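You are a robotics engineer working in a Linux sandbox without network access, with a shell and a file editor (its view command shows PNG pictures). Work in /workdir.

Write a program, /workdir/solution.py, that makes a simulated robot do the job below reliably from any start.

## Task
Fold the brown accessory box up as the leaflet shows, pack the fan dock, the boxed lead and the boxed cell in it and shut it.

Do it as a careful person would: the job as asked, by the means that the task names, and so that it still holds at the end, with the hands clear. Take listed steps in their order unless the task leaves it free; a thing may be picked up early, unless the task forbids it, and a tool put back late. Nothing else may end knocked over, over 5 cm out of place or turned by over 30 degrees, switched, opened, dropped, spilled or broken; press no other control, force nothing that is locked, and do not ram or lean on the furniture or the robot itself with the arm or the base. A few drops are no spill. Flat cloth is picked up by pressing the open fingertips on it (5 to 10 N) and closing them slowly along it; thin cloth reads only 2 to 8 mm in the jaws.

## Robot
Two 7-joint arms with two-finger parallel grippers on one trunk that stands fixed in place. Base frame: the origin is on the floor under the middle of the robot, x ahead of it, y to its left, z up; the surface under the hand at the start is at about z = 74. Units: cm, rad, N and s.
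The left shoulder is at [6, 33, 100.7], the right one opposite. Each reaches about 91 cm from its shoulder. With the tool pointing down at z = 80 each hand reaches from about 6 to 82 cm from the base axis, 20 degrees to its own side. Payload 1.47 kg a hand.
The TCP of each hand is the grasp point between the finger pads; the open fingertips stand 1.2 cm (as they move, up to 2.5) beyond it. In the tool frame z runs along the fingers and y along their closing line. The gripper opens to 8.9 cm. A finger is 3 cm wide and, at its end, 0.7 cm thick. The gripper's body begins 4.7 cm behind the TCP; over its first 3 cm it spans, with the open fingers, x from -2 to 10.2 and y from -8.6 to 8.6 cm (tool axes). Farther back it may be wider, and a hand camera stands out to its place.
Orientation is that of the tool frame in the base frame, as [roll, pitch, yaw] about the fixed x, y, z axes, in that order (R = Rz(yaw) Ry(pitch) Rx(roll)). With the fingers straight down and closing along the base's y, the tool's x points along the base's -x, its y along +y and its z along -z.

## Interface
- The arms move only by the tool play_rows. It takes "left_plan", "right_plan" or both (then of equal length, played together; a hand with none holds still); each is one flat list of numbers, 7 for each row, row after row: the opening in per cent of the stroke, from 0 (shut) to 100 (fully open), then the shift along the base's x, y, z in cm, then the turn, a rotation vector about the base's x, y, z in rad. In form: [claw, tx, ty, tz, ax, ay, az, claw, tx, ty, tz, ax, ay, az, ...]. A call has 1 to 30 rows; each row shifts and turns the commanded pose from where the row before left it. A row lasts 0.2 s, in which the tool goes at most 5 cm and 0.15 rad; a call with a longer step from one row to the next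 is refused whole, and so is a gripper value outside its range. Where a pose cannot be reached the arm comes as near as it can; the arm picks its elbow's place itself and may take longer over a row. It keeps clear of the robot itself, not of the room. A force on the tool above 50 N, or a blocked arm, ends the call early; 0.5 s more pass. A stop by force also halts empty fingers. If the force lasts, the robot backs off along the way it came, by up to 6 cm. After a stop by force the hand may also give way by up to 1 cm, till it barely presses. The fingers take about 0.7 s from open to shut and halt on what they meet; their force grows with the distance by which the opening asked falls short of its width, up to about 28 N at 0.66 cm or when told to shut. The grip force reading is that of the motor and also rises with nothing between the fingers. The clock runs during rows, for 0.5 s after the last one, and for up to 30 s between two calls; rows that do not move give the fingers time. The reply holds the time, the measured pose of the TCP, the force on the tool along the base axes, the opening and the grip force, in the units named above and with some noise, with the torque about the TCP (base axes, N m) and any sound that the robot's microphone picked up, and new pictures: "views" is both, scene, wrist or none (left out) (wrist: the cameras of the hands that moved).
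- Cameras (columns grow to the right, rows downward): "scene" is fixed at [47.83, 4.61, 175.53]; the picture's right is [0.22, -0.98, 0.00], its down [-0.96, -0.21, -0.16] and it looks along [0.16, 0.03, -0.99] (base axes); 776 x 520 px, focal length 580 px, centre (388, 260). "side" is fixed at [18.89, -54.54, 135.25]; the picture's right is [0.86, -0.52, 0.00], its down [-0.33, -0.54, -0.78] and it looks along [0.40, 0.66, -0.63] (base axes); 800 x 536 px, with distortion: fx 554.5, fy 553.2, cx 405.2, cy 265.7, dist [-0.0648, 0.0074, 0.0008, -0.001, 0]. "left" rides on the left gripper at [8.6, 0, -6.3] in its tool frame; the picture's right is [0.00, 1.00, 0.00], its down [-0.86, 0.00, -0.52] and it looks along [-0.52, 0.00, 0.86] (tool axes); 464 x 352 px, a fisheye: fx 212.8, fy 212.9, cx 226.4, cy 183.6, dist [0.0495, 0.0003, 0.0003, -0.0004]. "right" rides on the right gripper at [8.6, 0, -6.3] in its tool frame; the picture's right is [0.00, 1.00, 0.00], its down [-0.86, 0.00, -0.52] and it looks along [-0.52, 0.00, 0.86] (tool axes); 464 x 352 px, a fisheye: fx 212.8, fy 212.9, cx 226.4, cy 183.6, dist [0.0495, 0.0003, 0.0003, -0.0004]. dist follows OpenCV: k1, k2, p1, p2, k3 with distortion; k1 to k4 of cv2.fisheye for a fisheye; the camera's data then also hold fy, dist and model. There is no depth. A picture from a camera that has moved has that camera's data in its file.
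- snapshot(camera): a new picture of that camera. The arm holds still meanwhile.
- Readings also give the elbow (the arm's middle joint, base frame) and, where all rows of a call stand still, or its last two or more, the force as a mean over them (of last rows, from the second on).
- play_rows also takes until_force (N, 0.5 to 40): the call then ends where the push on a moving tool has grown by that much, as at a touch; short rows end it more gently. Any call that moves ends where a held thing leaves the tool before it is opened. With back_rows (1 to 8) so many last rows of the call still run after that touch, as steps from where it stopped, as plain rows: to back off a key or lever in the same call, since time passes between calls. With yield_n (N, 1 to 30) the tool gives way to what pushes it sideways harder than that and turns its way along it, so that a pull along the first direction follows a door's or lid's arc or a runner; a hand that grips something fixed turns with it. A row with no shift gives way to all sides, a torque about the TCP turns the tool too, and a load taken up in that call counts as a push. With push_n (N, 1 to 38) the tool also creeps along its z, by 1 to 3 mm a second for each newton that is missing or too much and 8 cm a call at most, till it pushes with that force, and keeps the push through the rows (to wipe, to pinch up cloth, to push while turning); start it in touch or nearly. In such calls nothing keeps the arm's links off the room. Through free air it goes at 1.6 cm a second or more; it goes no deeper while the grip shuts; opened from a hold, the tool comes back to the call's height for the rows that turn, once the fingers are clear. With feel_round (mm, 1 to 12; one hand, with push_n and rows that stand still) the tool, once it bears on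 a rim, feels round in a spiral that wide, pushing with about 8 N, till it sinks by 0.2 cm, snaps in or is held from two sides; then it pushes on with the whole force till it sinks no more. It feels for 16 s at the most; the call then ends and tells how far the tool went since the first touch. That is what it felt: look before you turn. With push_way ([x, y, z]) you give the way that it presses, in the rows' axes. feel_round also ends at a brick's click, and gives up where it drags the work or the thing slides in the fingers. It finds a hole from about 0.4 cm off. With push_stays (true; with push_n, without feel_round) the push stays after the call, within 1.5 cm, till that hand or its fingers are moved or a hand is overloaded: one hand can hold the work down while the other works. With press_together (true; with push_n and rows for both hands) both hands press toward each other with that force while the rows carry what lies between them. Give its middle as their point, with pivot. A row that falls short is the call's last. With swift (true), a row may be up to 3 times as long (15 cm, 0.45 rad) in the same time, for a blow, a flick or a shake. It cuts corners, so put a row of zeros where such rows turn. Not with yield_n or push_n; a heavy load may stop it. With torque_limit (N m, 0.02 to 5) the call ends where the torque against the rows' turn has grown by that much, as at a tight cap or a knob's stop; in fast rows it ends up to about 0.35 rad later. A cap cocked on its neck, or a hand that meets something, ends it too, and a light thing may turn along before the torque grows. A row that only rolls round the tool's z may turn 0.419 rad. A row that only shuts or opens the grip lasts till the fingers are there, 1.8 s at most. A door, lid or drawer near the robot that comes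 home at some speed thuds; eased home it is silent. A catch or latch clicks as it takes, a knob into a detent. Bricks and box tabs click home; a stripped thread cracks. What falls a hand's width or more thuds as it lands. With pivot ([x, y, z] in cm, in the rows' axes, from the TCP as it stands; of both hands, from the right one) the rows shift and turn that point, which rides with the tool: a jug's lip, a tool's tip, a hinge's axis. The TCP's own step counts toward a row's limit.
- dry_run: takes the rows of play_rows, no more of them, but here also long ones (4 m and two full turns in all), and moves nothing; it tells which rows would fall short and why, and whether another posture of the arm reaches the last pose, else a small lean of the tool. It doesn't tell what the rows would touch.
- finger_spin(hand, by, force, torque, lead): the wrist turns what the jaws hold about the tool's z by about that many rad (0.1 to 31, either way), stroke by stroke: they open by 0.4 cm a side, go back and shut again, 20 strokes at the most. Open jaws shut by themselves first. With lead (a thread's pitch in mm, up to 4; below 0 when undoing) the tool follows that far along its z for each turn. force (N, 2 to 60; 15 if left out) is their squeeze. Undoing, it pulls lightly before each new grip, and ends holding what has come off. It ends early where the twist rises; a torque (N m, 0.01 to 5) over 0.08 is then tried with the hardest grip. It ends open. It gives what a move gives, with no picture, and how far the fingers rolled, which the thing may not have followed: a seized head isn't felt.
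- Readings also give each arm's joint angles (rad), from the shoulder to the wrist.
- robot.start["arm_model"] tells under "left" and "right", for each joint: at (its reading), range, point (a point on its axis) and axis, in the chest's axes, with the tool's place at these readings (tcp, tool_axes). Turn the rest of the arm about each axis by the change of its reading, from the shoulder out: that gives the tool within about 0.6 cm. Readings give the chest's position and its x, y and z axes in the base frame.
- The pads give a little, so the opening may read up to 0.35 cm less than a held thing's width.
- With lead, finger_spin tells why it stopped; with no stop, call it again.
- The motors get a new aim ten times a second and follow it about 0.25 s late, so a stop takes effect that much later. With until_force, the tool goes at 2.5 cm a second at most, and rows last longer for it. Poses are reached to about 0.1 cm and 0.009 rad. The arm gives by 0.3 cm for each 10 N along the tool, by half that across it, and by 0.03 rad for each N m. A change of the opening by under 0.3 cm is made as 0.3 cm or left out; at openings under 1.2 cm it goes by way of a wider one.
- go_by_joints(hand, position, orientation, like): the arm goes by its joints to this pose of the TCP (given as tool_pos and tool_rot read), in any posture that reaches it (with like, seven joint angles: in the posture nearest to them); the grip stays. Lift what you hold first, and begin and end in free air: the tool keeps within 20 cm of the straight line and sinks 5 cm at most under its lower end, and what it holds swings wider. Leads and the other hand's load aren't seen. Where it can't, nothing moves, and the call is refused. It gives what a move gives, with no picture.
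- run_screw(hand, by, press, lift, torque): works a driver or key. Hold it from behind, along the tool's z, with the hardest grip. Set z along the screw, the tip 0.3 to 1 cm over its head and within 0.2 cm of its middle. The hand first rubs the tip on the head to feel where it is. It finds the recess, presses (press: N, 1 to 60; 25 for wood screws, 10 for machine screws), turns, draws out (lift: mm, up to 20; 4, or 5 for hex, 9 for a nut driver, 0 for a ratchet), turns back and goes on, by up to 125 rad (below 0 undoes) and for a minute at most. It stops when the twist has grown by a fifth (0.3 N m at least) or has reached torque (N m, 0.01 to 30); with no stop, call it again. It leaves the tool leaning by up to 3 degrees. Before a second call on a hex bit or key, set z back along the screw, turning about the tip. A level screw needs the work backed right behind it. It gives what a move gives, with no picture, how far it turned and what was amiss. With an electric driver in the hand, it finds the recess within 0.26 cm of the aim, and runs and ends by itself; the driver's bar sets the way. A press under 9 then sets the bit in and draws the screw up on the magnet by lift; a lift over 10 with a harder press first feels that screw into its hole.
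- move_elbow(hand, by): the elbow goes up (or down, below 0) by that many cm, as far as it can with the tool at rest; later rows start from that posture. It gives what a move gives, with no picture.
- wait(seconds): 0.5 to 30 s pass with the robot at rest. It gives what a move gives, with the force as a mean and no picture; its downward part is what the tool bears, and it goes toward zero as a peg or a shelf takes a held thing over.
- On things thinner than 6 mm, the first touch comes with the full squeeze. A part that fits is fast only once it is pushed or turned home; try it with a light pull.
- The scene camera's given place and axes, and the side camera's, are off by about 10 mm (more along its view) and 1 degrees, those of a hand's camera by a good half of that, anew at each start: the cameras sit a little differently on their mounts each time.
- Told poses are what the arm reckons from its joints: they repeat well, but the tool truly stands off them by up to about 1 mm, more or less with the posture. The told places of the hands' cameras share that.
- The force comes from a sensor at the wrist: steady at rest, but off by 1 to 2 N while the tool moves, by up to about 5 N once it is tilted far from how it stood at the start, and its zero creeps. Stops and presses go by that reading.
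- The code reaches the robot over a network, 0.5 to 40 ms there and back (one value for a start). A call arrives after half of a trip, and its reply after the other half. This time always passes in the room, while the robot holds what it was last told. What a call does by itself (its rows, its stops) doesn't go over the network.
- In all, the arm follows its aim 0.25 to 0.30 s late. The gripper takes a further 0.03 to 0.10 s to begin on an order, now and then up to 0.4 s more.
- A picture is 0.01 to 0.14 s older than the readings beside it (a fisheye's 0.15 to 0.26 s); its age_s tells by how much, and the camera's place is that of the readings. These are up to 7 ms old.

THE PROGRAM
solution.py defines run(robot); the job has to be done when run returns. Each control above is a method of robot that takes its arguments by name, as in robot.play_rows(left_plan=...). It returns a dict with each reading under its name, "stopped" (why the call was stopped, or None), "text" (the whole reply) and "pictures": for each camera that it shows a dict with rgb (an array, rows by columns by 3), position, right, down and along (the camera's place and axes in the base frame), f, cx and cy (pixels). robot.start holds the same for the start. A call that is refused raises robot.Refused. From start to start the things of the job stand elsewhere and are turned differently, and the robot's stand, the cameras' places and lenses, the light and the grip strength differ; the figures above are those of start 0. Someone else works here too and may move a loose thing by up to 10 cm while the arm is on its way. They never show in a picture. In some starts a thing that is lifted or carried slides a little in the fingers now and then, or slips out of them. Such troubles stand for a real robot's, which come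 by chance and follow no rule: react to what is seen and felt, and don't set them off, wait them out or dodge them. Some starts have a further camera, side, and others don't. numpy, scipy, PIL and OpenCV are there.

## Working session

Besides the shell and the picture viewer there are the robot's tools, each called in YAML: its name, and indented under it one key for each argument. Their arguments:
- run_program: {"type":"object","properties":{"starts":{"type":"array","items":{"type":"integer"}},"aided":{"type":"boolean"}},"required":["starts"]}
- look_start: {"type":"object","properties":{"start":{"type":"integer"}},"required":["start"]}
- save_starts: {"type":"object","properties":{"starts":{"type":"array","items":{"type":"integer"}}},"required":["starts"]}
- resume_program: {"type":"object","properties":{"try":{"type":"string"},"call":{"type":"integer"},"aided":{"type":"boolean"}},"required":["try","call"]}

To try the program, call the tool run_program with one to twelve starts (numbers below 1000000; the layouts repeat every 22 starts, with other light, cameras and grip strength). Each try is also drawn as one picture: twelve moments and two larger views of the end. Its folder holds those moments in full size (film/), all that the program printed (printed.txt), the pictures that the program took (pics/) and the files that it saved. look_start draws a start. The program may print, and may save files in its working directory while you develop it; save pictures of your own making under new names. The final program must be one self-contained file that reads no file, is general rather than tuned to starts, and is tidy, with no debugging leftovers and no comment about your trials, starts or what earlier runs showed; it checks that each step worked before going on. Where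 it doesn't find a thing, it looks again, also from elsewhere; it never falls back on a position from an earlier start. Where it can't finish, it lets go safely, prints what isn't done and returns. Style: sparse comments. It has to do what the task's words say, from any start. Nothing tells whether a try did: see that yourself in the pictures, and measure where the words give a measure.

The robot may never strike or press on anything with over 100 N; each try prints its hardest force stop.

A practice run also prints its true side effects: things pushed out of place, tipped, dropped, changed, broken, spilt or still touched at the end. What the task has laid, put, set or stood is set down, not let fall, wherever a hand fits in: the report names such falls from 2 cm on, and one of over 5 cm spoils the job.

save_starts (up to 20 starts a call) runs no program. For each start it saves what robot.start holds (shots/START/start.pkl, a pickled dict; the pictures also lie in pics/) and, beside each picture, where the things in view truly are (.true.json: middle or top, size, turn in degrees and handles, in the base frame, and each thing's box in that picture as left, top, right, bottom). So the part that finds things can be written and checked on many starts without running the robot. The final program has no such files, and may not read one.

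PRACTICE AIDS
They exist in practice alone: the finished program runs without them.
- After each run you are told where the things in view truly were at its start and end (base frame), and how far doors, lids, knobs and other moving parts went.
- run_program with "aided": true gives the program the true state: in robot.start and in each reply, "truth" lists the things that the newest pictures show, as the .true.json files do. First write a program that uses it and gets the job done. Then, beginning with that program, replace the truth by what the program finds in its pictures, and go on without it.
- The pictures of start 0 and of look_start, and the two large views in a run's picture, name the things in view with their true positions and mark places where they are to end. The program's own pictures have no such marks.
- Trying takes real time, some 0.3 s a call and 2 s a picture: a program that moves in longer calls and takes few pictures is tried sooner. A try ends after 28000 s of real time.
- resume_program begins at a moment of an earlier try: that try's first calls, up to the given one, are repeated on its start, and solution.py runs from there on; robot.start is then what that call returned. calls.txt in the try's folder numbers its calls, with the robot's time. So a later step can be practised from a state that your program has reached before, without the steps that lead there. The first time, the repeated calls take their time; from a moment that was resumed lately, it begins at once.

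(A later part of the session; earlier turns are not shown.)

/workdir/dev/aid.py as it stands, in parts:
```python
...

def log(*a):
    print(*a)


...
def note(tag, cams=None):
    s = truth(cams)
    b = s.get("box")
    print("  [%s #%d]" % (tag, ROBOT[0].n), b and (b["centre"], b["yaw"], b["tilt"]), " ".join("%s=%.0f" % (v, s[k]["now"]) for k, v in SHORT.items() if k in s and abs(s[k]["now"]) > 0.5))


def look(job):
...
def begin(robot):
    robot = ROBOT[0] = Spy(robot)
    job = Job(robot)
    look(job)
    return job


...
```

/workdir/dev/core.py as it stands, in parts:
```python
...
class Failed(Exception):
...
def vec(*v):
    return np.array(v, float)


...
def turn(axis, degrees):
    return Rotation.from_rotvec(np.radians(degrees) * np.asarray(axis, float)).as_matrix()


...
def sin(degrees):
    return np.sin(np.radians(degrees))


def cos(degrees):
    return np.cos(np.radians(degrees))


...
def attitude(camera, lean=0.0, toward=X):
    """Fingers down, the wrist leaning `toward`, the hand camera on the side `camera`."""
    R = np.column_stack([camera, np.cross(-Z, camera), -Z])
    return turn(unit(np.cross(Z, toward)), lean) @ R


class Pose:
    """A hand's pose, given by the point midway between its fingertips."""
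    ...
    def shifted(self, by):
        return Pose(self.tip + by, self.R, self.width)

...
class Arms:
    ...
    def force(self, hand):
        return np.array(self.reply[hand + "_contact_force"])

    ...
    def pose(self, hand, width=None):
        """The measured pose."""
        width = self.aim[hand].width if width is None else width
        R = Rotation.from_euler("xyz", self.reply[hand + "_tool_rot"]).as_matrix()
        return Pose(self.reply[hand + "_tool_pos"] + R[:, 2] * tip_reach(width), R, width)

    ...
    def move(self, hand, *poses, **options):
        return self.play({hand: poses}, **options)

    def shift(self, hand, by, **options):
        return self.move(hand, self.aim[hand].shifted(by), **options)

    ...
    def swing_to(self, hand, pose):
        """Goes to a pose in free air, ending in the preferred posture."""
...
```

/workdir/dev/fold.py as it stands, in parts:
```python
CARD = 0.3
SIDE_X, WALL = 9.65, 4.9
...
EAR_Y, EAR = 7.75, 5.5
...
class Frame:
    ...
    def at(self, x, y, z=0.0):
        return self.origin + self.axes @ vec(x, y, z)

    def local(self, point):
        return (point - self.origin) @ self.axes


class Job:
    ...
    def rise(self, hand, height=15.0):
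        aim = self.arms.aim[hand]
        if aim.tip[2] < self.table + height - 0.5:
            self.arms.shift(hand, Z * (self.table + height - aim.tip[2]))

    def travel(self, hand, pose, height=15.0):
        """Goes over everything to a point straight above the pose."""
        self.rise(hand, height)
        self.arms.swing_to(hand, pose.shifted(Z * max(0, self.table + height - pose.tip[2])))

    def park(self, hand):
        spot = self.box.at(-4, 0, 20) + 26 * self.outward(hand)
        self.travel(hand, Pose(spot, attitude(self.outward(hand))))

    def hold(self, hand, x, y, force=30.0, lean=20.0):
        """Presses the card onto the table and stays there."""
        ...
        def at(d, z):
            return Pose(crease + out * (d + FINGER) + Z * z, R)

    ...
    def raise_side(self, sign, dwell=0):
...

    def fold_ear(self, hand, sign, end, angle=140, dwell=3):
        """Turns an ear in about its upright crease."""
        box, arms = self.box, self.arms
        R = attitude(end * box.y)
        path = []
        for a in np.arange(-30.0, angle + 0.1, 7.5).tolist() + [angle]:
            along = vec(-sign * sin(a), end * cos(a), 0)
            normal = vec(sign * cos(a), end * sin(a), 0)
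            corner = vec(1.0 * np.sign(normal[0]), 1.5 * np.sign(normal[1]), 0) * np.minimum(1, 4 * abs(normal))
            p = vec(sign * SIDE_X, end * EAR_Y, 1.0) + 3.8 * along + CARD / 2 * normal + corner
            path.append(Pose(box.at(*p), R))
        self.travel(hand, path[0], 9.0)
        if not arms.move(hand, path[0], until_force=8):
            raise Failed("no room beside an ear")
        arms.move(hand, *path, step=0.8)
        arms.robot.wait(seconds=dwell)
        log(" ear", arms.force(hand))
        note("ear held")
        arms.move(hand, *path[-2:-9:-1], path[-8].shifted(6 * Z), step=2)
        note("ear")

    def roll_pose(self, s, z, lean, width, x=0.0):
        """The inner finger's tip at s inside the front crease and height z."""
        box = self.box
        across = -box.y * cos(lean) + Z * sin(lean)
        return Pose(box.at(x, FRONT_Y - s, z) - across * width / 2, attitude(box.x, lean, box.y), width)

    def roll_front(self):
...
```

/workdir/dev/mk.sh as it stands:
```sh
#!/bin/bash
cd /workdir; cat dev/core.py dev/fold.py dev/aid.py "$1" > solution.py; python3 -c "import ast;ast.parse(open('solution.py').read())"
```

View /workdir/start0/pics/000_side.png

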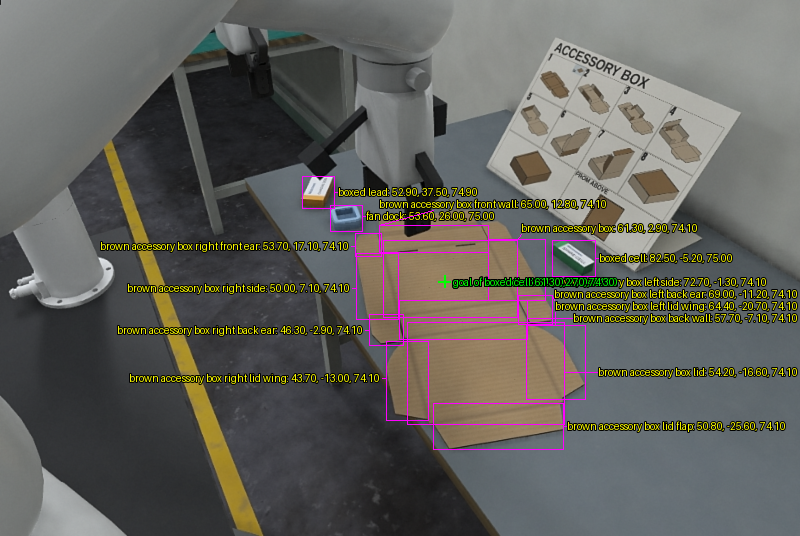

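```bash
cd /workdir; cat > dev/m3.py <<'E'
def run(robot):
    j=begin(robot); arms=j.arms
    j.park(j.front); j.park(j.back)
    for k,(dx,dh,f) in enumerate([(-4,0,8),(-4,0,15),(0,None,15)]):
        box=j.box
        hand=j.back
        R=attitude(-box.y)
        p=Pose(box.at(-2,-4,0.6),R,8.8)
        j.travel(hand,p,8); arms.move(hand,p)
        arms.move(hand,*[p]*6,push_n=f,push_way=[0,0,-1])
        p=arms.aim[hand]
        if dh is None: dh=90-box.heading
        q=Pose(p.tip+X*dx,turn(Z,dh)@p.R,p.width)
        arms.move(hand,q,step=0.5,swing=0.04,push_n=f,push_way=[0,0,-1])
        log(arms.force(hand),arms.pose(hand).tip-p.tip)
        j.rise(hand,12)
        look(j)
        log('drag',dx,dh,f,j.box.origin-box.origin,j.box.heading-box.heading)
E
dev/mk.sh dev/m3.py
```

```text
(no output)
```

run_program:
  starts: [20,7]
  aided: true

```text
start 20: the program crashed; ended at 0 s after 2 calls; force stops 0; side effects: none; picture: runs/017_start20/film.png
truly, at the start (base frame, cm): brown accessory box middle [67.4, 7.9, 74.1], turned 143.0 degrees; fan dock middle [71.7, 33.6, 75.0], turned -106.0 degrees; brown accessory box inside top [67.3, 7.8, 74.3], turned 143.0 degrees; boxed lead middle [54.5, 26.5, 74.9], turned -167.0 degrees; boxed cell middle [70.8, -36.9, 75.0], turned -158.0 degrees; brown accessory box lid flap middle [49.0, -16.3, 74.1], turned to 0.0 degrees (shut 90.0, open 0.0); brown accessory box right lid wing middle [45.8, -2.2, 74.1], turned to 0.0 degrees (shut 90.0, open 0.0); brown accessory box lid middle [54.8, -8.6, 74.1], turned to 0.0 degrees (shut 90.0, open 0.0); brown accessory box right side middle [57.7, 15.2, 74.1], turned to 0.0 degrees (shut 90.0, open 0.0); brown accessory box right front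 ear middle [64.2, 23.8, 74.1], turned to -0.0 degrees (shut 90.0, open 0.0); brown accessory box right back ear middle [51.3, 6.8, 74.1], turned to 0.0 degrees (shut 90.0, open 0.0); brown accessory box left lid wing middle [63.5, -15.6, 74.1], turned to 0.0 degrees (shut 90.0, open 0.0); brown accessory box back wall middle [60.9, -0.6, 74.1], turned to -0.0 degrees (shut 90.0, open 0.0); brown accessory box left back ear middle [70.6, -7.8, 74.1], turned to 0.0 degrees (shut 90.0, open 0.0); brown accessory box front wall middle [73.8, 16.4, 74.1], turned to -0.0 degrees (shut 90.0, open 0.0); brown accessory box wall top middle [75.5, 18.6, 74.1], turned to -0.0 degrees (shut 90.0, open 0.0)
truly, at the end (base frame, cm): brown accessory box middle [67.4, 7.9, 74.1], turned 143.0 degrees; fan dock middle [71.7, 33.6, 75.0], turned -106.0 degrees; brown accessory box inside top [67.3, 7.8, 74.3], turned 143.0 degrees; boxed lead middle [54.5, 26.5, 74.9], turned -167.0 degrees; boxed cell middle [70.8, -36.9, 75.0], turned -158.0 degrees; brown accessory box lid flap middle [49.0, -16.3, 74.1], turned to 0.0 degrees (shut 90.0, open 0.0); brown accessory box right lid wing middle [45.8, -2.2, 74.1], turned to 0.0 degrees (shut 90.0, open 0.0); brown accessory box lid middle [54.8, -8.6, 74.1], turned to 0.0 degrees (shut 90.0, open 0.0); brown accessory box right side middle [57.7, 15.2, 74.1], turned to 0.0 degrees (shut 90.0, open 0.0); brown accessory box right front ear middle [64.2, 23.8, 74.1], turned to -0.0 degrees (shut 90.0, open 0.0); brown accessory box right back ear middle [51.3, 6.8, 74.1], turned to 0.0 degrees (shut 90.0, open 0.0); brown accessory box left lid wing middle [63.5, -15.6, 74.1], turned to 0.0 degrees (shut 90.0, open 0.0); brown accessory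 box back wall middle [60.9, -0.6, 74.1], turned to -0.0 degrees (shut 90.0, open 0.0); brown accessory box left back ear middle [70.6, -7.8, 74.1], turned to 0.0 degrees (shut 90.0, open 0.0); brown accessory box front wall middle [73.8, 16.4, 74.1], turned to -0.0 degrees (shut 90.0, open 0.0); brown accessory box wall top middle [75.5, 18.6, 74.1], turned to -0.0 degrees (shut 90.0, open 0.0)
truly, parts that move: brown accessory box lid flap turns from 90 (shut) to 0 (open) degrees: 0 at the start, 0 to 0 on the way, 0 at the end; brown accessory box right lid wing turns from 90 (shut) to 0 (open) degrees: 0 at the start, 0 to 0 on the way, 0 at the end; brown accessory box lid turns from 90 (shut) to 0 (open) degrees: 0 at the start, 0 to 0 on the way, 0 at the end; brown accessory box right side turns from 90 (shut) to 0 (open) degrees: 0 at the start, 0 to 0 on the way, 0 at the end; brown accessory box right front ear turns from 90 (shut) to 0 (open) degrees: -0 at the start, -0 to -0 on the way, -0 at the end; brown accessory box right back ear turns from 90 (shut) to 0 (open) degrees: 0 at the start, 0 to 0 on the way, 0 at the end; brown accessory box left lid wing turns from 90 (shut) to 0 (open) degrees: 0 at the start, 0 to 0 on the way, 0 at the end; brown accessory box back wall turns from 90 (shut) to 0 (open) degrees: -0 at the start, -0 to -0 on the way, -0 at the end
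Traceback (most recent call last):
  File "solution.py", line 432, in run
    j.park(j.front); j.park(j.back)
    ~~~~~~^^^^^^^^^
  File "solution.py", line 231, in park
    self.travel(hand, Pose(spot, attitude(self.outward(hand))))
    ~~~~~~~~~~~^^^^^^^^^^^^^^^^^^^^^^^^^^^^^^^^^^^^^^^^^^^^^^^^
  File "solution.py", line 227, in travel
    self.arms.swing_to(hand, pose.shifted(Z * max(0, self.table + height - pose.tip[2])))
    ~~~~~~~~~~~~~~~~~~^^^^^^^^^^^^^^^^^^^^^^^^^^^^^^^^^^^^^^^^^^^^^^^^^^^^^^^^^^^^^^^^^^^
  File "solution.py", line 173, in swing_to
    raise Failed("a place is out of the %s hand's reach" % hand)
<run_path>.Failed: a place is out of the left hand's reach

start 7: the program crashed; ended at 0 s after 2 calls; force stops 0; side effects: none; picture: runs/017_start7/film.png
truly, at the start (base frame, cm): brown accessory box middle [65.7, 1.2, 74.1], turned 150.0 degrees; fan dock middle [76.1, 38.4, 75.0], turned -56.0 degrees; brown accessory box inside top [65.7, 1.0, 74.3], turned 150.0 degrees; boxed lead middle [65.8, 33.1, 74.9], turned -129.0 degrees; boxed cell middle [51.1, -45.5, 75.0], turned -28.0 degrees; brown accessory box right front ear middle [60.6, 16.5, 74.1], turned to -0.0 degrees (shut 90.0, open 0.0); brown accessory box right lid wing middle [45.7, -11.6, 74.1], turned to 0.0 degrees (shut 90.0, open 0.0); brown accessory box right side middle [55.2, 7.2, 74.1], turned to 0.0 degrees (shut 90.0, open 0.0); brown accessory box lid middle [55.4, -16.8, 74.1], turned to 0.0 degrees (shut 90.0, open 0.0); brown accessory box lid flap middle [50.6, -25.2, 74.1], turned to 0.0 degrees (shut 90.0, open 0.0); brown accessory box right back ear middle [50.0, -2.0, 74.1], turned to 0.0 degrees (shut 90.0, open 0.0); brown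 accessory box back wall middle [60.5, -8.1, 74.1], turned to -0.0 degrees (shut 90.0, open 0.0); brown accessory box front wall middle [71.0, 10.4, 74.1], turned to -0.0 degrees (shut 90.0, open 0.0); brown accessory box wall top middle [72.4, 12.8, 74.1], turned to -0.0 degrees (shut 90.0, open 0.0); brown accessory box inner wall middle [73.8, 15.2, 74.1], turned to 0.0 degrees (shut 90.0, open 0.0); brown accessory box left lid wing middle [64.9, -22.6, 74.1], turned to 0.0 degrees (shut 90.0, open 0.0)
truly, at the end (base frame, cm): brown accessory box middle [65.7, 1.2, 74.1], turned 150.0 degrees; fan dock middle [76.1, 38.4, 75.0], turned -56.0 degrees; brown accessory box inside top [65.7, 1.0, 74.3], turned 150.0 degrees; boxed lead middle [65.8, 33.1, 74.9], turned -129.0 degrees; boxed cell middle [51.1, -45.5, 75.0], turned -28.0 degrees; brown accessory box right front ear middle [60.6, 16.5, 74.1], turned to -0.0 degrees (shut 90.0, open 0.0); brown accessory box right lid wing middle [45.7, -11.6, 74.1], turned to 0.0 degrees (shut 90.0, open 0.0); brown accessory box right side middle [55.2, 7.2, 74.1], turned to 0.0 degrees (shut 90.0, open 0.0); brown accessory box lid middle [55.4, -16.8, 74.1], turned to 0.0 degrees (shut 90.0, open 0.0); brown accessory box lid flap middle [50.6, -25.2, 74.1], turned to 0.0 degrees (shut 90.0, open 0.0); brown accessory box right back ear middle [50.0, -2.0, 74.1], turned to 0.0 degrees (shut 90.0, open 0.0); brown accessory box back wall middle [60.5, -8.1, 74.1], turned to -0.0 degrees (shut 90.0, open 0.0); brown accessory box front wall middle [71.0, 10.4, 74.1], turned to -0.0 degrees (shut 90.0, open 0.0); brown accessory box wall top middle [72.4, 12.8, 74.1], turned to -0.0 degrees (shut 90.0, open 0.0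); brown accessory box inner wall middle [73.8, 15.2, 74.1], turned to 0.0 degrees (shut 90.0, open 0.0); brown accessory box left lid wing middle [64.9, -22.6, 74.1], turned to 0.0 degrees (shut 90.0, open 0.0)
truly, parts that move: brown accessory box right front ear turns from 90 (shut) to 0 (open) degrees: -0 at the start, -0 to -0 on the way, -0 at the end; brown accessory box right lid wing turns from 90 (shut) to 0 (open) degrees: 0 at the start, 0 to 0 on the way, 0 at the end; brown accessory box right side turns from 90 (shut) to 0 (open) degrees: 0 at the start, 0 to 0 on the way, 0 at the end; brown accessory box lid turns from 90 (shut) to 0 (open) degrees: 0 at the start, 0 to 0 on the way, 0 at the end; brown accessory box lid flap turns from 90 (shut) to 0 (open) degrees: 0 at the start, 0 to 0 on the way, 0 at the end; brown accessory box right back ear turns from 90 (shut) to 0 (open) degrees: 0 at the start, 0 to 0 on the way, 0 at the end; brown accessory box back wall turns from 90 (shut) to 0 (open) degrees: -0 at the start, -0 to -0 on the way, -0 at the end; brown accessory box front wall turns from 90 (shut) to 0 (open) degrees: -0 at the start, -0 to -0 on the way, -0 at the end
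Traceback (most recent call last):
  File "solution.py", line 432, in run
    j.park(j.front); j.park(j.back)
    ~~~~~~^^^^^^^^^
  File "solution.py", line 231, in park
    self.travel(hand, Pose(spot, attitude(self.outward(hand))))
    ~~~~~~~~~~~^^^^^^^^^^^^^^^^^^^^^^^^^^^^^^^^^^^^^^^^^^^^^^^^
  File "solution.py", line 227, in travel
    self.arms.swing_to(hand, pose.shifted(Z * max(0, self.table + height - pose.tip[2])))
    ~~~~~~~~~~~~~~~~~~^^^^^^^^^^^^^^^^^^^^^^^^^^^^^^^^^^^^^^^^^^^^^^^^^^^^^^^^^^^^^^^^^^^
  File "solution.py", line 173, in swing_to
    raise Failed("a place is out of the %s hand's reach" % hand)
<run_path>.Failed: a place is out of the left hand's reach
```

```bash
cd /workdir; cat > dev/m3.py <<'E'
def run(robot):
    j=begin(robot); arms=j.arms
    arms.swing_to('left',Pose(vec(40,40,100),attitude(Y),8.8))
    for k,(dx,dh,f) in enumerate([(-4,0,8),(-6,0,15),(0,None,15)]):
        box=j.box
        hand=j.back
        R=attitude(-box.y)
        p=Pose(box.at(-2,-4,0.6),R,8.8)
        j.travel(hand,p,8); arms.move(hand,p)
        arms.move(hand,*[p]*6,push_n=f,push_way=[0,0,-1])
        p=arms.aim[hand]
        if dh is None: dh=(90-box.heading+180)%360-180
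        q=Pose(p.tip+X*dx,turn(Z,dh)@p.R,p.width)
        arms.move(hand,q,step=0.5,swing=0.04,push_n=f,push_way=[0,0,-1])
        log(arms.force(hand),arms.pose(hand).tip-p.tip)
        j.rise(hand,12)
        look(j)
        log('drag',dx,dh,f,j.box.origin-box.origin,j.box.heading-box.heading)
E
dev/mk.sh dev/m3.py
```

```text
(no output)
```

run_program:
  starts: [20]
  aided: true

```text
start 20: the program ran to its end; ended at 39 s after 27 calls; force stops 0; side effects: none; picture: runs/018_start20/film.png
truly, at the start (base frame, cm): brown accessory box middle [67.4, 7.9, 74.1], turned 143.0 degrees; fan dock middle [71.7, 33.6, 75.0], turned -106.0 degrees; brown accessory box inside top [67.3, 7.8, 74.3], turned 143.0 degrees; boxed lead middle [54.5, 26.5, 74.9], turned -167.0 degrees; boxed cell middle [70.8, -36.9, 75.0], turned -158.0 degrees; brown accessory box lid flap middle [49.0, -16.3, 74.1], turned to 0.0 degrees (shut 90.0, open 0.0); brown accessory box right lid wing middle [45.8, -2.2, 74.1], turned to 0.0 degrees (shut 90.0, open 0.0); brown accessory box lid middle [54.8, -8.6, 74.1], turned to 0.0 degrees (shut 90.0, open 0.0); brown accessory box right side middle [57.7, 15.2, 74.1], turned to 0.0 degrees (shut 90.0, open 0.0); brown accessory box right front ear middle [64.2, 23.8, 74.1], turned to -0.0 degrees (shut 90.0, open 0.0); brown accessory box right back ear middle [51.3, 6.8, 74.1], turned to 0.0 degrees (shut 90.0, open 0.0); brown accessory box left lid wing middle [63.5, -15.6, 74.1], turned to 0.0 degrees (shut 90.0, open 0.0); brown accessory box back wall middle [60.9, -0.6, 74.1], turned to -0.0 degrees (shut 90.0, open 0.0); brown accessory box left back ear middle [70.6, -7.8, 74.1], turned to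 0.0 degrees (shut 90.0, open 0.0); brown accessory box front wall middle [73.8, 16.4, 74.1], turned to -0.0 degrees (shut 90.0, open 0.0); brown accessory box wall top middle [75.5, 18.6, 74.1], turned to -0.0 degrees (shut 90.0, open 0.0)
truly, at the end (base frame, cm): brown accessory box middle [66.9, 7.9, 74.1], turned 143.0 degrees; fan dock middle [71.7, 33.6, 75.0], turned -106.0 degrees; brown accessory box inside top [66.8, 7.7, 74.3], turned 143.0 degrees; boxed lead middle [54.5, 26.5, 74.9], turned -167.0 degrees; boxed cell middle [70.8, -36.9, 75.0], turned -158.0 degrees; brown accessory box back wall middle [60.4, -0.6, 74.2], turned to 0.0 degrees (shut 90.0, open 0.0); brown accessory box right side middle [57.3, 15.2, 74.2], turned to 0.1 degrees (shut 90.0, open 0.0); brown accessory box right back ear middle [50.9, 6.8, 74.2], turned to 0.1 degrees (shut 90.0, open 0.0); brown accessory box left side middle [76.5, 0.5, 74.2], turned to 0.2 degrees (shut 90.0, open 0.0); brown accessory box front wall middle [73.3, 16.3, 74.2], turned to 0.1 degrees (shut 90.0, open 0.0); brown accessory box left back ear middle [70.1, -7.9, 74.2], turned to 0.2 degrees (shut 90.0, open 0.0); brown accessory box lid middle [54.3, -8.6, 74.2], turned to -0.0 degrees (shut 90.0, open 0.0); brown accessory box wall top middle [75.0, 18.5, 74.2], turned to -0.0 degrees (shut 90.0, open 0.0); brown accessory box right front ear middle [63.8, 23.8, 74.2], turned to -0.0 degrees (shut 90.0, open 0.0); brown accessory box right lid wing middle [45.3, -2.1, 74.2], turned to 0.0 degrees (shut 90.0, open 0.0); brown accessory box inner wall middle [76.7, 20.7, 74.2], turned to -0.0 degrees (shut 90.0, open 0.0)
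truly, parts that move: brown accessory box lid flap turns from 90 (shut) to 0 (open) degrees: 0 at the start, 0 to 0 on the way, 0 at the end; brown accessory box right lid wing turns from 90 (shut) to 0 (open) degrees: 0 at the start, 0 to 0 on the way, 0 at the end; brown accessory box lid turns from 90 (shut) to 0 (open) degrees: 0 at the start, -0.1 to 0 on the way, -0 at the end; brown accessory box right side turns from 90 (shut) to 0 (open) degrees: 0 at the start, 0 to 0.1 on the way, 0.1 at the end; brown accessory box right front ear turns from 90 (shut) to 0 (open) degrees: -0 at the start, -0 to -0 on the way, -0 at the end; brown accessory box right back ear turns from 90 (shut) to 0 (open) degrees: 0 at the start, 0 to 0.1 on the way, 0.1 at the end; brown accessory box left lid wing turns from 90 (shut) to 0 (open) degrees: 0 at the start, 0 to 0 on the way, 0 at the end; brown accessory box back wall turns from 90 (shut) to 0 (open) degrees: -0 at the start, -0 to 0.1 on the way, 0 at the end
[4.3 0.1 7.9] [-3.48  0.01 -0.01]
drag -4 0 8 [-0.2  0.   0. ] -0.22539947161328655
[ 8.1  0.4 15. ] [-5.11  0.14 -0.05]
NOTE play_rows ['stopped in row 3 (right hand): the held thing left the tool; the commanded pose is now the measured one']
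drag -6 0 15 [-0.3  0.   0. ] -0.17995715979526494
[ 0.4  1.  10.6] [ 0.13  0.21 -0.93]
NOTE play_rows ['stopped in row 3 (right hand): the held thing left the tool; the commanded pose is now the measured one']
drag 0 37.40535663140855 15 [0. 0. 0.] 0.0
```

```bash
cd /workdir
python3 - <<'E'
import re
s=open('dev/fold.py').read()
a=s.index('    def fold_ear'); b=s.index('    def roll_pose')
s=s[:a]+'''    def fold_ear(self, hand, sign, end, angle=145, dwell=3):
        """Turns an ear in about its upright crease."""
        box, arms = self.box, self.arms
        R = attitude(end * box.y)
        path = []
        for a in np.arange(0.0, angle + 0.1, 7.5).tolist() + [angle]:
            along = vec(-sign * sin(a), end * cos(a), 0)
            normal = vec(sign * cos(a), end * sin(a), 0)
            corner = vec(1.0 * np.sign(normal[0]), 1.5 * np.sign(normal[1]), 0) * np.minimum(1, 4 * abs(normal))
            p = vec(sign * SIDE_X, end * EAR_Y, 1.0) + 3.8 * along + CARD / 2 * normal + corner
            path.append(Pose(box.at(*p), R))
        start = path[0].shifted(3.0 * sign * box.x)
        self.travel(hand, start, 9.0)
        if not arms.move(hand, start, until_force=8):
            raise Failed("no room beside an ear")
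        arms.move(hand, *path, step=0.8)
        arms.robot.wait(seconds=dwell)
        log(" ear", arms.force(hand))
        note("ear held")
        arms.move(hand, *path[-2:4:-2], path[5].shifted(2 * end * box.y), path[5].shifted(2 * end * box.y + 7 * Z), step=2)
        note("ear")

'''+s[b:]
open('dev/fold.py','w').write(s)
E
cat > dev/m1.py <<'E'
def run(robot):
    j=begin(robot)
    j.park(j.front); j.park(j.back)
    j.raise_side(-1,10)
    j.raise_side(1,10)
    j.park(j.back); j.hold(j.front,0,2,15); look(j)
    j.fold_ear(j.back,1,-1); j.fold_ear(j.back,-1,-1)
    j.park(j.front); j.hold(j.back,0,-3.5); look(j)
    j.fold_ear(j.front,1,1); j.fold_ear(j.front,-1,1)
    note('ears',['side','scene','left','right'])
E
dev/mk.sh dev/m1.py
```

```text
(no output)
```

run_program:
  starts: [15]
  aided: true

```text
start 15: the program ran to its end; ended at 194 s after 115 calls; force stops 0; side effects: ac box is still touched; picture: runs/019_start15/film.png
truly, at the start (base frame, cm): brown accessory box middle [50.4, 3.4, 74.1], turned -179.0 degrees; fan dock middle [59.9, 38.9, 75.0], turned -147.0 degrees; brown accessory box inside top [50.4, 3.2, 74.3], turned -179.0 degrees; boxed lead middle [33.5, 31.4, 74.9], turned 109.0 degrees; boxed cell middle [57.9, -45.1, 75.0], turned -151.0 degrees; brown accessory box inner wall middle [50.2, 19.5, 74.1], turned to -0.0 degrees (shut 90.0, open 0.0); brown accessory box right lid wing middle [39.6, -17.8, 74.1], turned to 0.0 degrees (shut 90.0, open 0.0); brown accessory box wall top middle [50.3, 16.8, 74.1], turned to -0.0 degrees (shut 90.0, open 0.0); brown accessory box lid middle [50.6, -17.4, 74.1], turned to 0.0 degrees (shut 90.0, open 0.0); brown accessory box right back ear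 middle [38.4, -7.3, 74.1], turned to 0.0 degrees (shut 90.0, open 0.0); brown accessory box back wall middle [50.5, -7.3, 74.1], turned to -0.0 degrees (shut 90.0, open 0.0); brown accessory box front wall middle [50.3, 14.0, 74.1], turned to -0.0 degrees (shut 90.0, open 0.0); brown accessory box right front ear middle [38.2, 14.0, 74.1], turned to -0.0 degrees (shut 90.0, open 0.0); brown accessory box lid flap middle [50.7, -27.0, 74.1], turned to 0.0 degrees (shut 90.0, open 0.0); brown accessory box left lid wing middle [61.7, -17.5, 74.1], turned to 0.0 degrees (shut 90.0, open 0.0); brown accessory box right side middle [38.3, 3.2, 74.1], turned to 0.0 degrees (shut 90.0, open 0.0)
truly, at the end (base frame, cm): brown accessory box middle [51.2, 3.8, 74.1], turned -179.0 degrees; fan dock middle [59.9, 38.9, 75.0], turned -147.0 degrees; brown accessory box inside top [51.2, 3.6, 74.3], turned -179.0 degrees; boxed lead middle [33.5, 31.4, 74.9], turned 109.0 degrees; boxed cell middle [57.9, -45.1, 75.0], turned -151.0 degrees; brown accessory box back wall middle [51.3, -6.8, 74.2], turned to 0.3 degrees (shut 90.0, open 0.0); brown accessory box right back ear middle [43.8, -4.6, 77.1], turned to 79.9 degrees (shut 90.0, open 0.0); brown accessory box left back ear middle [58.6, -4.5, 77.0], turned to 79.3 degrees (shut 90.0, open 0.0); brown accessory box right front ear middle [43.8, 12.0, 77.1], turned to 80.6 degrees (shut 90.0, open 0.0); brown accessory box right side middle [41.1, 3.7, 76.6], turned to 79.2 degrees (shut 90.0, open 0.0); brown accessory box left side middle [61.2, 3.9, 76.6], turned to 80.3 degrees (shut 90.0, open 0.0); brown accessory box wall top middle [51.0, 17.2, 74.2], turned to -0.0 degrees (shut 90.0, open 0.0); brown accessory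 box inner wall middle [51.0, 20.0, 74.2], turned to -0.0 degrees (shut 90.0, open 0.0); brown accessory box front wall middle [51.1, 14.4, 74.2], turned to 0.0 degrees (shut 90.0, open 0.0); brown accessory box left front ear middle [58.3, 12.1, 77.1], turned to 81.5 degrees (shut 90.0, open 0.0); brown accessory box lid middle [51.4, -16.9, 74.2], turned to -0.3 degrees (shut 90.0, open 0.0)
truly, parts that move: brown accessory box inner wall turns from 90 (shut) to 0 (open) degrees: -0 at the start, -0 to -0 on the way, -0 at the end; brown accessory box right lid wing turns from 90 (shut) to 0 (open) degrees: 0 at the start, 0 to 0 on the way, 0 at the end; brown accessory box wall top turns from 90 (shut) to 0 (open) degrees: -0 at the start, -0 to -0 on the way, -0 at the end; brown accessory box lid turns from 90 (shut) to 0 (open) degrees: 0 at the start, -0.3 to 0 on the way, -0.3 at the end; brown accessory box right back ear turns from 90 (shut) to 0 (open) degrees: 0 at the start, -1.3 to 140.3 on the way, 79.9 at the end; brown accessory box back wall turns from 90 (shut) to 0 (open) degrees: -0 at the start, -0 to 0.3 on the way, 0.3 at the end; brown accessory box front wall turns from 90 (shut) to 0 (open) degrees: -0 at the start, -0 to 0.1 on the way, 0 at the end; brown accessory box right front ear turns from 90 (shut) to 0 (open) degrees: -0 at the start, -1.3 to 142 on the way, 80.6 at the end
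   push 4.4 4.8 [-6.3  0.4  6.9]
   push 3.65 4.66 [-17.    0.3  11.6]
prise floor 0.02 felt -0.24 [-17.    0.3  11.6]
 top [-11.    2.2   3.6] [-13.25   2.18   3.25]
  [prised #20] ([50.9, 3.5, 74.1], 180.0, 0) nS=41
  [released #23] ([50.9, 3.5, 74.1], 180.0, 0) nS=15
 swept [-1.9 -0.5  2.2]
  [swept #28] ([51.1, 3.6, 74.1], 180.0, 0) nS=134
  [side #31] ([51.1, 3.6, 74.1], 180.0, 0) nS=79 nFE=-1 nBE=-1
   push 4.4 4.77 [ 6.4 -0.4  0.7]
   push 3.62 4.58 [15.4 -1.1  0.5]
   push 3.43 4.5 [17.  -0.8  0.3]
prise floor 0.01 felt -0.40 [17.  -0.8  0.3]
 top [8.4 2.1 4. ] [13.    2.25  3.79]
  [prised #46] ([50.9, 3.7, 74.1], -180.0, 0) nS=79 fS=52 nFE=-1 nBE=-1
  [released #49] ([50.9, 3.7, 74.1], -180.0, 0) nS=79 fS=22 nFE=-1 nBE=-1
 swept [2.4 0.8 3.4]
  [swept #54] ([50.9, 3.7, 74.1], -180.0, 0) nS=79 fS=135 nFE=-1 fFE=-2 nBE=-1 fBE=-2
  [side #57] ([50.9, 3.7, 74.1], -180.0, 0) nS=79 fS=80 nFE=-1 fFE=-1 nBE=-1 fBE=-1
 ear [-0.3 -0.5  0.1]
  [ear held #71] ([50.9, 3.7, 74.1], -180.0, 0) nS=79 fS=81 nFE=-1 fFE=-1 fBE=139
  [ear #74] ([50.9, 3.7, 74.1], -180.0, 0) nS=79 fS=80 nFE=-1 fFE=-1 fBE=79
 ear [ 0.5 -0.9 -0.1]
  [ear held #81] ([51.0, 3.7, 74.1], -180.0, 0) nS=80 fS=80 nFE=-1 fFE=-1 nBE=140 fBE=79
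  [ear #84] ([51.0, 3.7, 74.1], -180.0, 0) nS=74 fS=80 nFE=-1 fFE=-1 nBE=80 fBE=79
 ear [0.1 0.6 0.4]
  [ear held #98] ([51.1, 3.7, 74.1], -180.0, 0) nS=74 fS=85 nFE=-1 fFE=143 nBE=80 fBE=79
  [ear #101] ([51.1, 3.8, 74.1], -180.0, 0) nS=74 fS=80 nFE=-1 fFE=82 nBE=80 fBE=79
 ear [ 0.2  0.6 -0.2]
  [ear held #108] ([51.2, 3.8, 74.1], -179.0, 0) nS=81 fS=80 nFE=141 fFE=82 nBE=80 fBE=79
  [ear #111] ([51.2, 3.8, 74.1], -179.0, 0) nS=79 fS=80 nFE=81 fFE=82 nBE=80 fBE=79
  [ears #115] ([51.2, 3.8, 74.1], -179.0, 0) nS=79 fS=80 nFE=81 fFE=82 nBE=80 fBE=79
```

```bash
cd /workdir; cat > dev/m2.py <<'E'
def run(robot):
    j=begin(robot)
    j.hold(j.back,0,-2.5)
    look(j)
    j.roll_front()
    note('end',['side','scene','left','right'])
E
dev/mk.sh dev/m2.py
```

```text
(no output)
```

resume_program:
  try: "019_start15"
  call: 115
  aided: true

```text
start 15: the program crashed; ended at 228 s after 28 calls; force stops 0; side effects: ac box is still touched; picture: runs/020_start15/film.png
truly, at the start (base frame, cm): brown accessory box middle [50.4, 3.4, 74.1], turned -179.0 degrees; fan dock middle [59.9, 38.9, 75.0], turned -147.0 degrees; brown accessory box inside top [50.4, 3.2, 74.3], turned -179.0 degrees; boxed lead middle [33.5, 31.4, 74.9], turned 109.0 degrees; boxed cell middle [57.9, -45.1, 75.0], turned -151.0 degrees; brown accessory box inner wall middle [50.2, 19.5, 74.1], turned to -0.0 degrees (shut 90.0, open 0.0); brown accessory box right lid wing middle [39.6, -17.8, 74.1], turned to 0.0 degrees (shut 90.0, open 0.0); brown accessory box wall top middle [50.3, 16.8, 74.1], turned to -0.0 degrees (shut 90.0, open 0.0); brown accessory box lid middle [50.6, -17.4, 74.1], turned to 0.0 degrees (shut 90.0, open 0.0); brown accessory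 box right back ear middle [38.4, -7.3, 74.1], turned to 0.0 degrees (shut 90.0, open 0.0); brown accessory box back wall middle [50.5, -7.3, 74.1], turned to -0.0 degrees (shut 90.0, open 0.0); brown accessory box front wall middle [50.3, 14.0, 74.1], turned to -0.0 degrees (shut 90.0, open 0.0); brown accessory box right front ear middle [38.2, 14.0, 74.1], turned to -0.0 degrees (shut 90.0, open 0.0); brown accessory box lid flap middle [50.7, -27.0, 74.1], turned to 0.0 degrees (shut 90.0, open 0.0); brown accessory box left lid wing middle [61.7, -17.5, 74.1], turned to 0.0 degrees (shut 90.0, open 0.0); brown accessory box right side middle [38.3, 3.2, 74.1], turned to 0.0 degrees (shut 90.0, open 0.0)
truly, at the end (base frame, cm): brown accessory box middle [51.3, 4.0, 74.1], turned -179.0 degrees; fan dock middle [59.9, 38.9, 75.0], turned -147.0 degrees; brown accessory box inside top [51.3, 3.8, 74.3], turned -179.0 degrees; boxed lead middle [33.5, 31.4, 74.9], turned 109.0 degrees; boxed cell middle [57.9, -45.1, 75.0], turned -151.0 degrees; brown accessory box back wall middle [51.4, -6.7, 74.2], turned to 0.3 degrees (shut 90.0, open 0.0); brown accessory box left back ear middle [58.8, -4.3, 77.0], turned to 79.3 degrees (shut 90.0, open 0.0); brown accessory box right back ear middle [44.0, -4.5, 77.1], turned to 79.8 degrees (shut 90.0, open 0.0); brown accessory box front wall middle [51.1, 14.6, 74.2], turned to 0.8 degrees (shut 90.0, open 0.0); brown accessory box wall top middle [51.1, 17.4, 74.2], turned to -0.8 degrees (shut 90.0, open 0.0); brown accessory box right front ear middle [43.9, 12.2, 77.1], turned to 80.5 degrees (shut 90.0, open 0.0); brown accessory box left front ear middle [58.4, 12.3, 77.1], turned to 81.4 degrees (shut 90.0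, open 0.0); brown accessory box inner wall middle [51.1, 20.1, 74.2], turned to -0.8 degrees (shut 90.0, open 0.0); brown accessory box left side middle [61.4, 4.1, 76.6], turned to 80.3 degrees (shut 90.0, open 0.0); brown accessory box right side middle [41.2, 3.8, 76.6], turned to 79.2 degrees (shut 90.0, open 0.0); brown accessory box lid middle [51.6, -16.8, 74.2], turned to -0.3 degrees (shut 90.0, open 0.0)
truly, parts that move: brown accessory box inner wall turns from 90 (shut) to 0 (open) degrees: -0 at the start, -0.9 to -0 on the way, -0.8 at the end; brown accessory box right lid wing turns from 90 (shut) to 0 (open) degrees: 0 at the start, 0 to 0 on the way, 0 at the end; brown accessory box wall top turns from 90 (shut) to 0 (open) degrees: -0 at the start, -0.8 to -0 on the way, -0.8 at the end; brown accessory box lid turns from 90 (shut) to 0 (open) degrees: 0 at the start, -0.3 to 0 on the way, -0.3 at the end; brown accessory box right back ear turns from 90 (shut) to 0 (open) degrees: 0 at the start, -1.3 to 140.3 on the way, 79.8 at the end; brown accessory box back wall turns from 90 (shut) to 0 (open) degrees: -0 at the start, -0 to 0.3 on the way, 0.3 at the end; brown accessory box front wall turns from 90 (shut) to 0 (open) degrees: -0 at the start, -0 to 0.8 on the way, 0.8 at the end; brown accessory box right front ear turns from 90 (shut) to 0 (open) degrees: -0 at the start, -1.3 to 142 on the way, 80.5 at the end
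   push 9.72 10.25 [-1.3  8.3  4.5]
   push 9.45 10.22 [-1.9 12.1  5.4]
prise floor -0.01 felt -0.00 [-1.9 12.1  5.4]
 top [ 0.1  0.2 -0.6] [-0.04 15.18  7.39]
  [prised #17] ([51.3, 3.9, 74.1], -179.0, 0) nS=79 fS=80 nFE=80 fFE=81 nBE=80 fBE=79 FW=1 WT=-1 IW=-1
  [released #20] ([51.3, 3.9, 74.1], -179.0, 0) nS=79 fS=80 nFE=80 fFE=81 nBE=80 fBE=79 FW=1 WT=-1 IW=-1
up [2.2 0.8 0.2]
  [front up #26] ([51.3, 4.0, 74.1], -179.0, 0) nS=79 fS=80 nFE=80 fFE=81 nBE=80 fBE=79 FW=1 WT=-1 IW=-1
Traceback (most recent call last):
  File "solution.py", line 435, in run
    j.roll_front()
    ~~~~~~~~~~~~^^
  File "solution.py", line 353, in roll_front
    log(b, round(width, 2), arms.width(hand), arms.force(hand), end="")
    ~~~^^^^^^^^^^^^^^^^^^^^^^^^^^^^^^^^^^^^^^^^^^^^^^^^^^^^^^^^^^^^^^^^
TypeError: log() got an unexpected keyword argument 'end'
```

```bash
cd /workdir; ls runs/020_start15/film runs/020_start15/pics | head -60; cat runs/020_start15/calls.txt | tail -32 | cut -c1-150
```

```text
runs/020_start15/film:
00_0s.png
01_14s.png
02_34s.png
03_54s.png
04_71s.png
05_86s.png
06_108s.png
07_127s.png
08_157s.png
09_177s.png
10_208s.png
11_228s.png

runs/020_start15/pics:
139_right.json
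139_right.png
140_left.json
140_left.png
141_right.json
141_right.png
145_left.json
145_left.png
146_right.json
146_right.png
157_left.json
157_left.png
158_right.json
158_right.png
161_left.json
161_left.png
162_right.json
162_right.png
163_left.json
163_left.png
164_right.json
164_right.png
167_left.json
167_left.png
168_right.json
168_right.png
112 193.9 s snapshot
113 194.0 s snapshot
114 194.0 s snapshot
115 194.1 s snapshot
116 194.1 s snapshot
117 194.2 s snapshot
118 195.4 s play_rows
119 197.2 s play_rows
120 197.2 s snapshot
121 197.3 s snapshot
122 198.5 s play_rows
123 201.2 s go_by_joints
124 202.8 s play_rows
125 205.0 s play_rows
126 205.8 s play_rows
127 207.2 s play_rows
128 208.0 s play_rows
129 214.6 s play_rows
130 217.4 s play_rows
131 217.4 s snapshot
132 217.5 s snapshot
133 219.1 s play_rows
134 219.2 s snapshot
135 219.2 s snapshot
136 219.2 s snapshot
137 219.3 s snapshot
138 222.1 s play_rows
139 225.9 s play_rows
140 226.0 s snapshot
141 226.0 s snapshot
142 227.0 s play_rows
143 228.0 s play_rows
```

View /workdir/runs/020_start15/film.png

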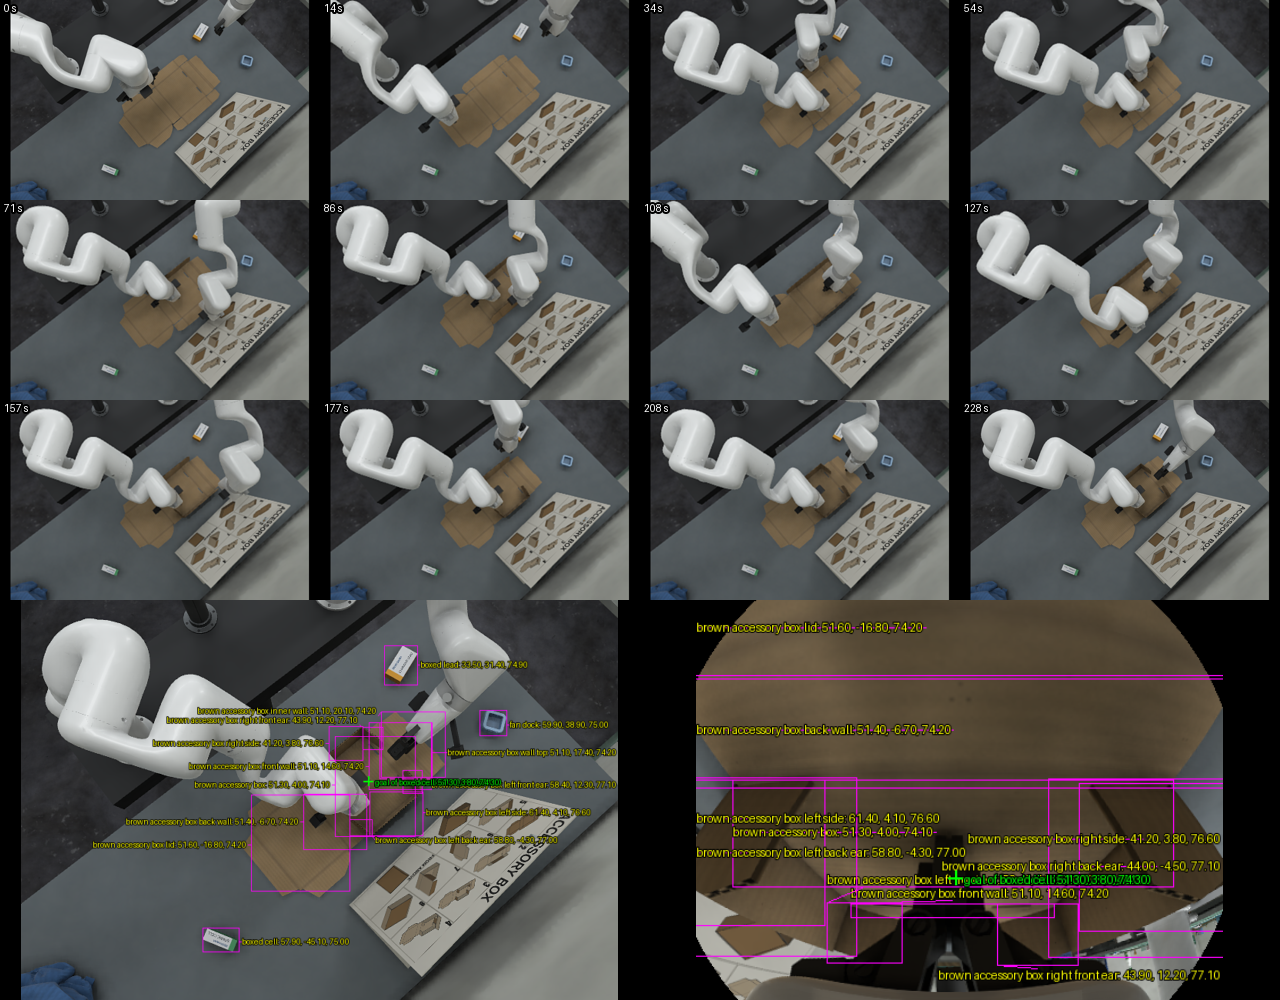

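```bash
cd /workdir; sed -i 's/^def log(\*a):/def log(*a, **k):/; s/^    print(\*a)$/    print(*a, **k)/' dev/aid.py; cat > dev/m2.py <<'E'
def run(robot):
    j=begin(robot); arms=j.arms
    for k in range(12):
        arms.shift('left',0.1*Z)
        log(arms.force('left'),j.box.local(arms.pose('left').tip),arms.force('right'),end='')
        note('lift',['right'])
E
dev/mk.sh dev/m2.py
```

```text
(no output)
```

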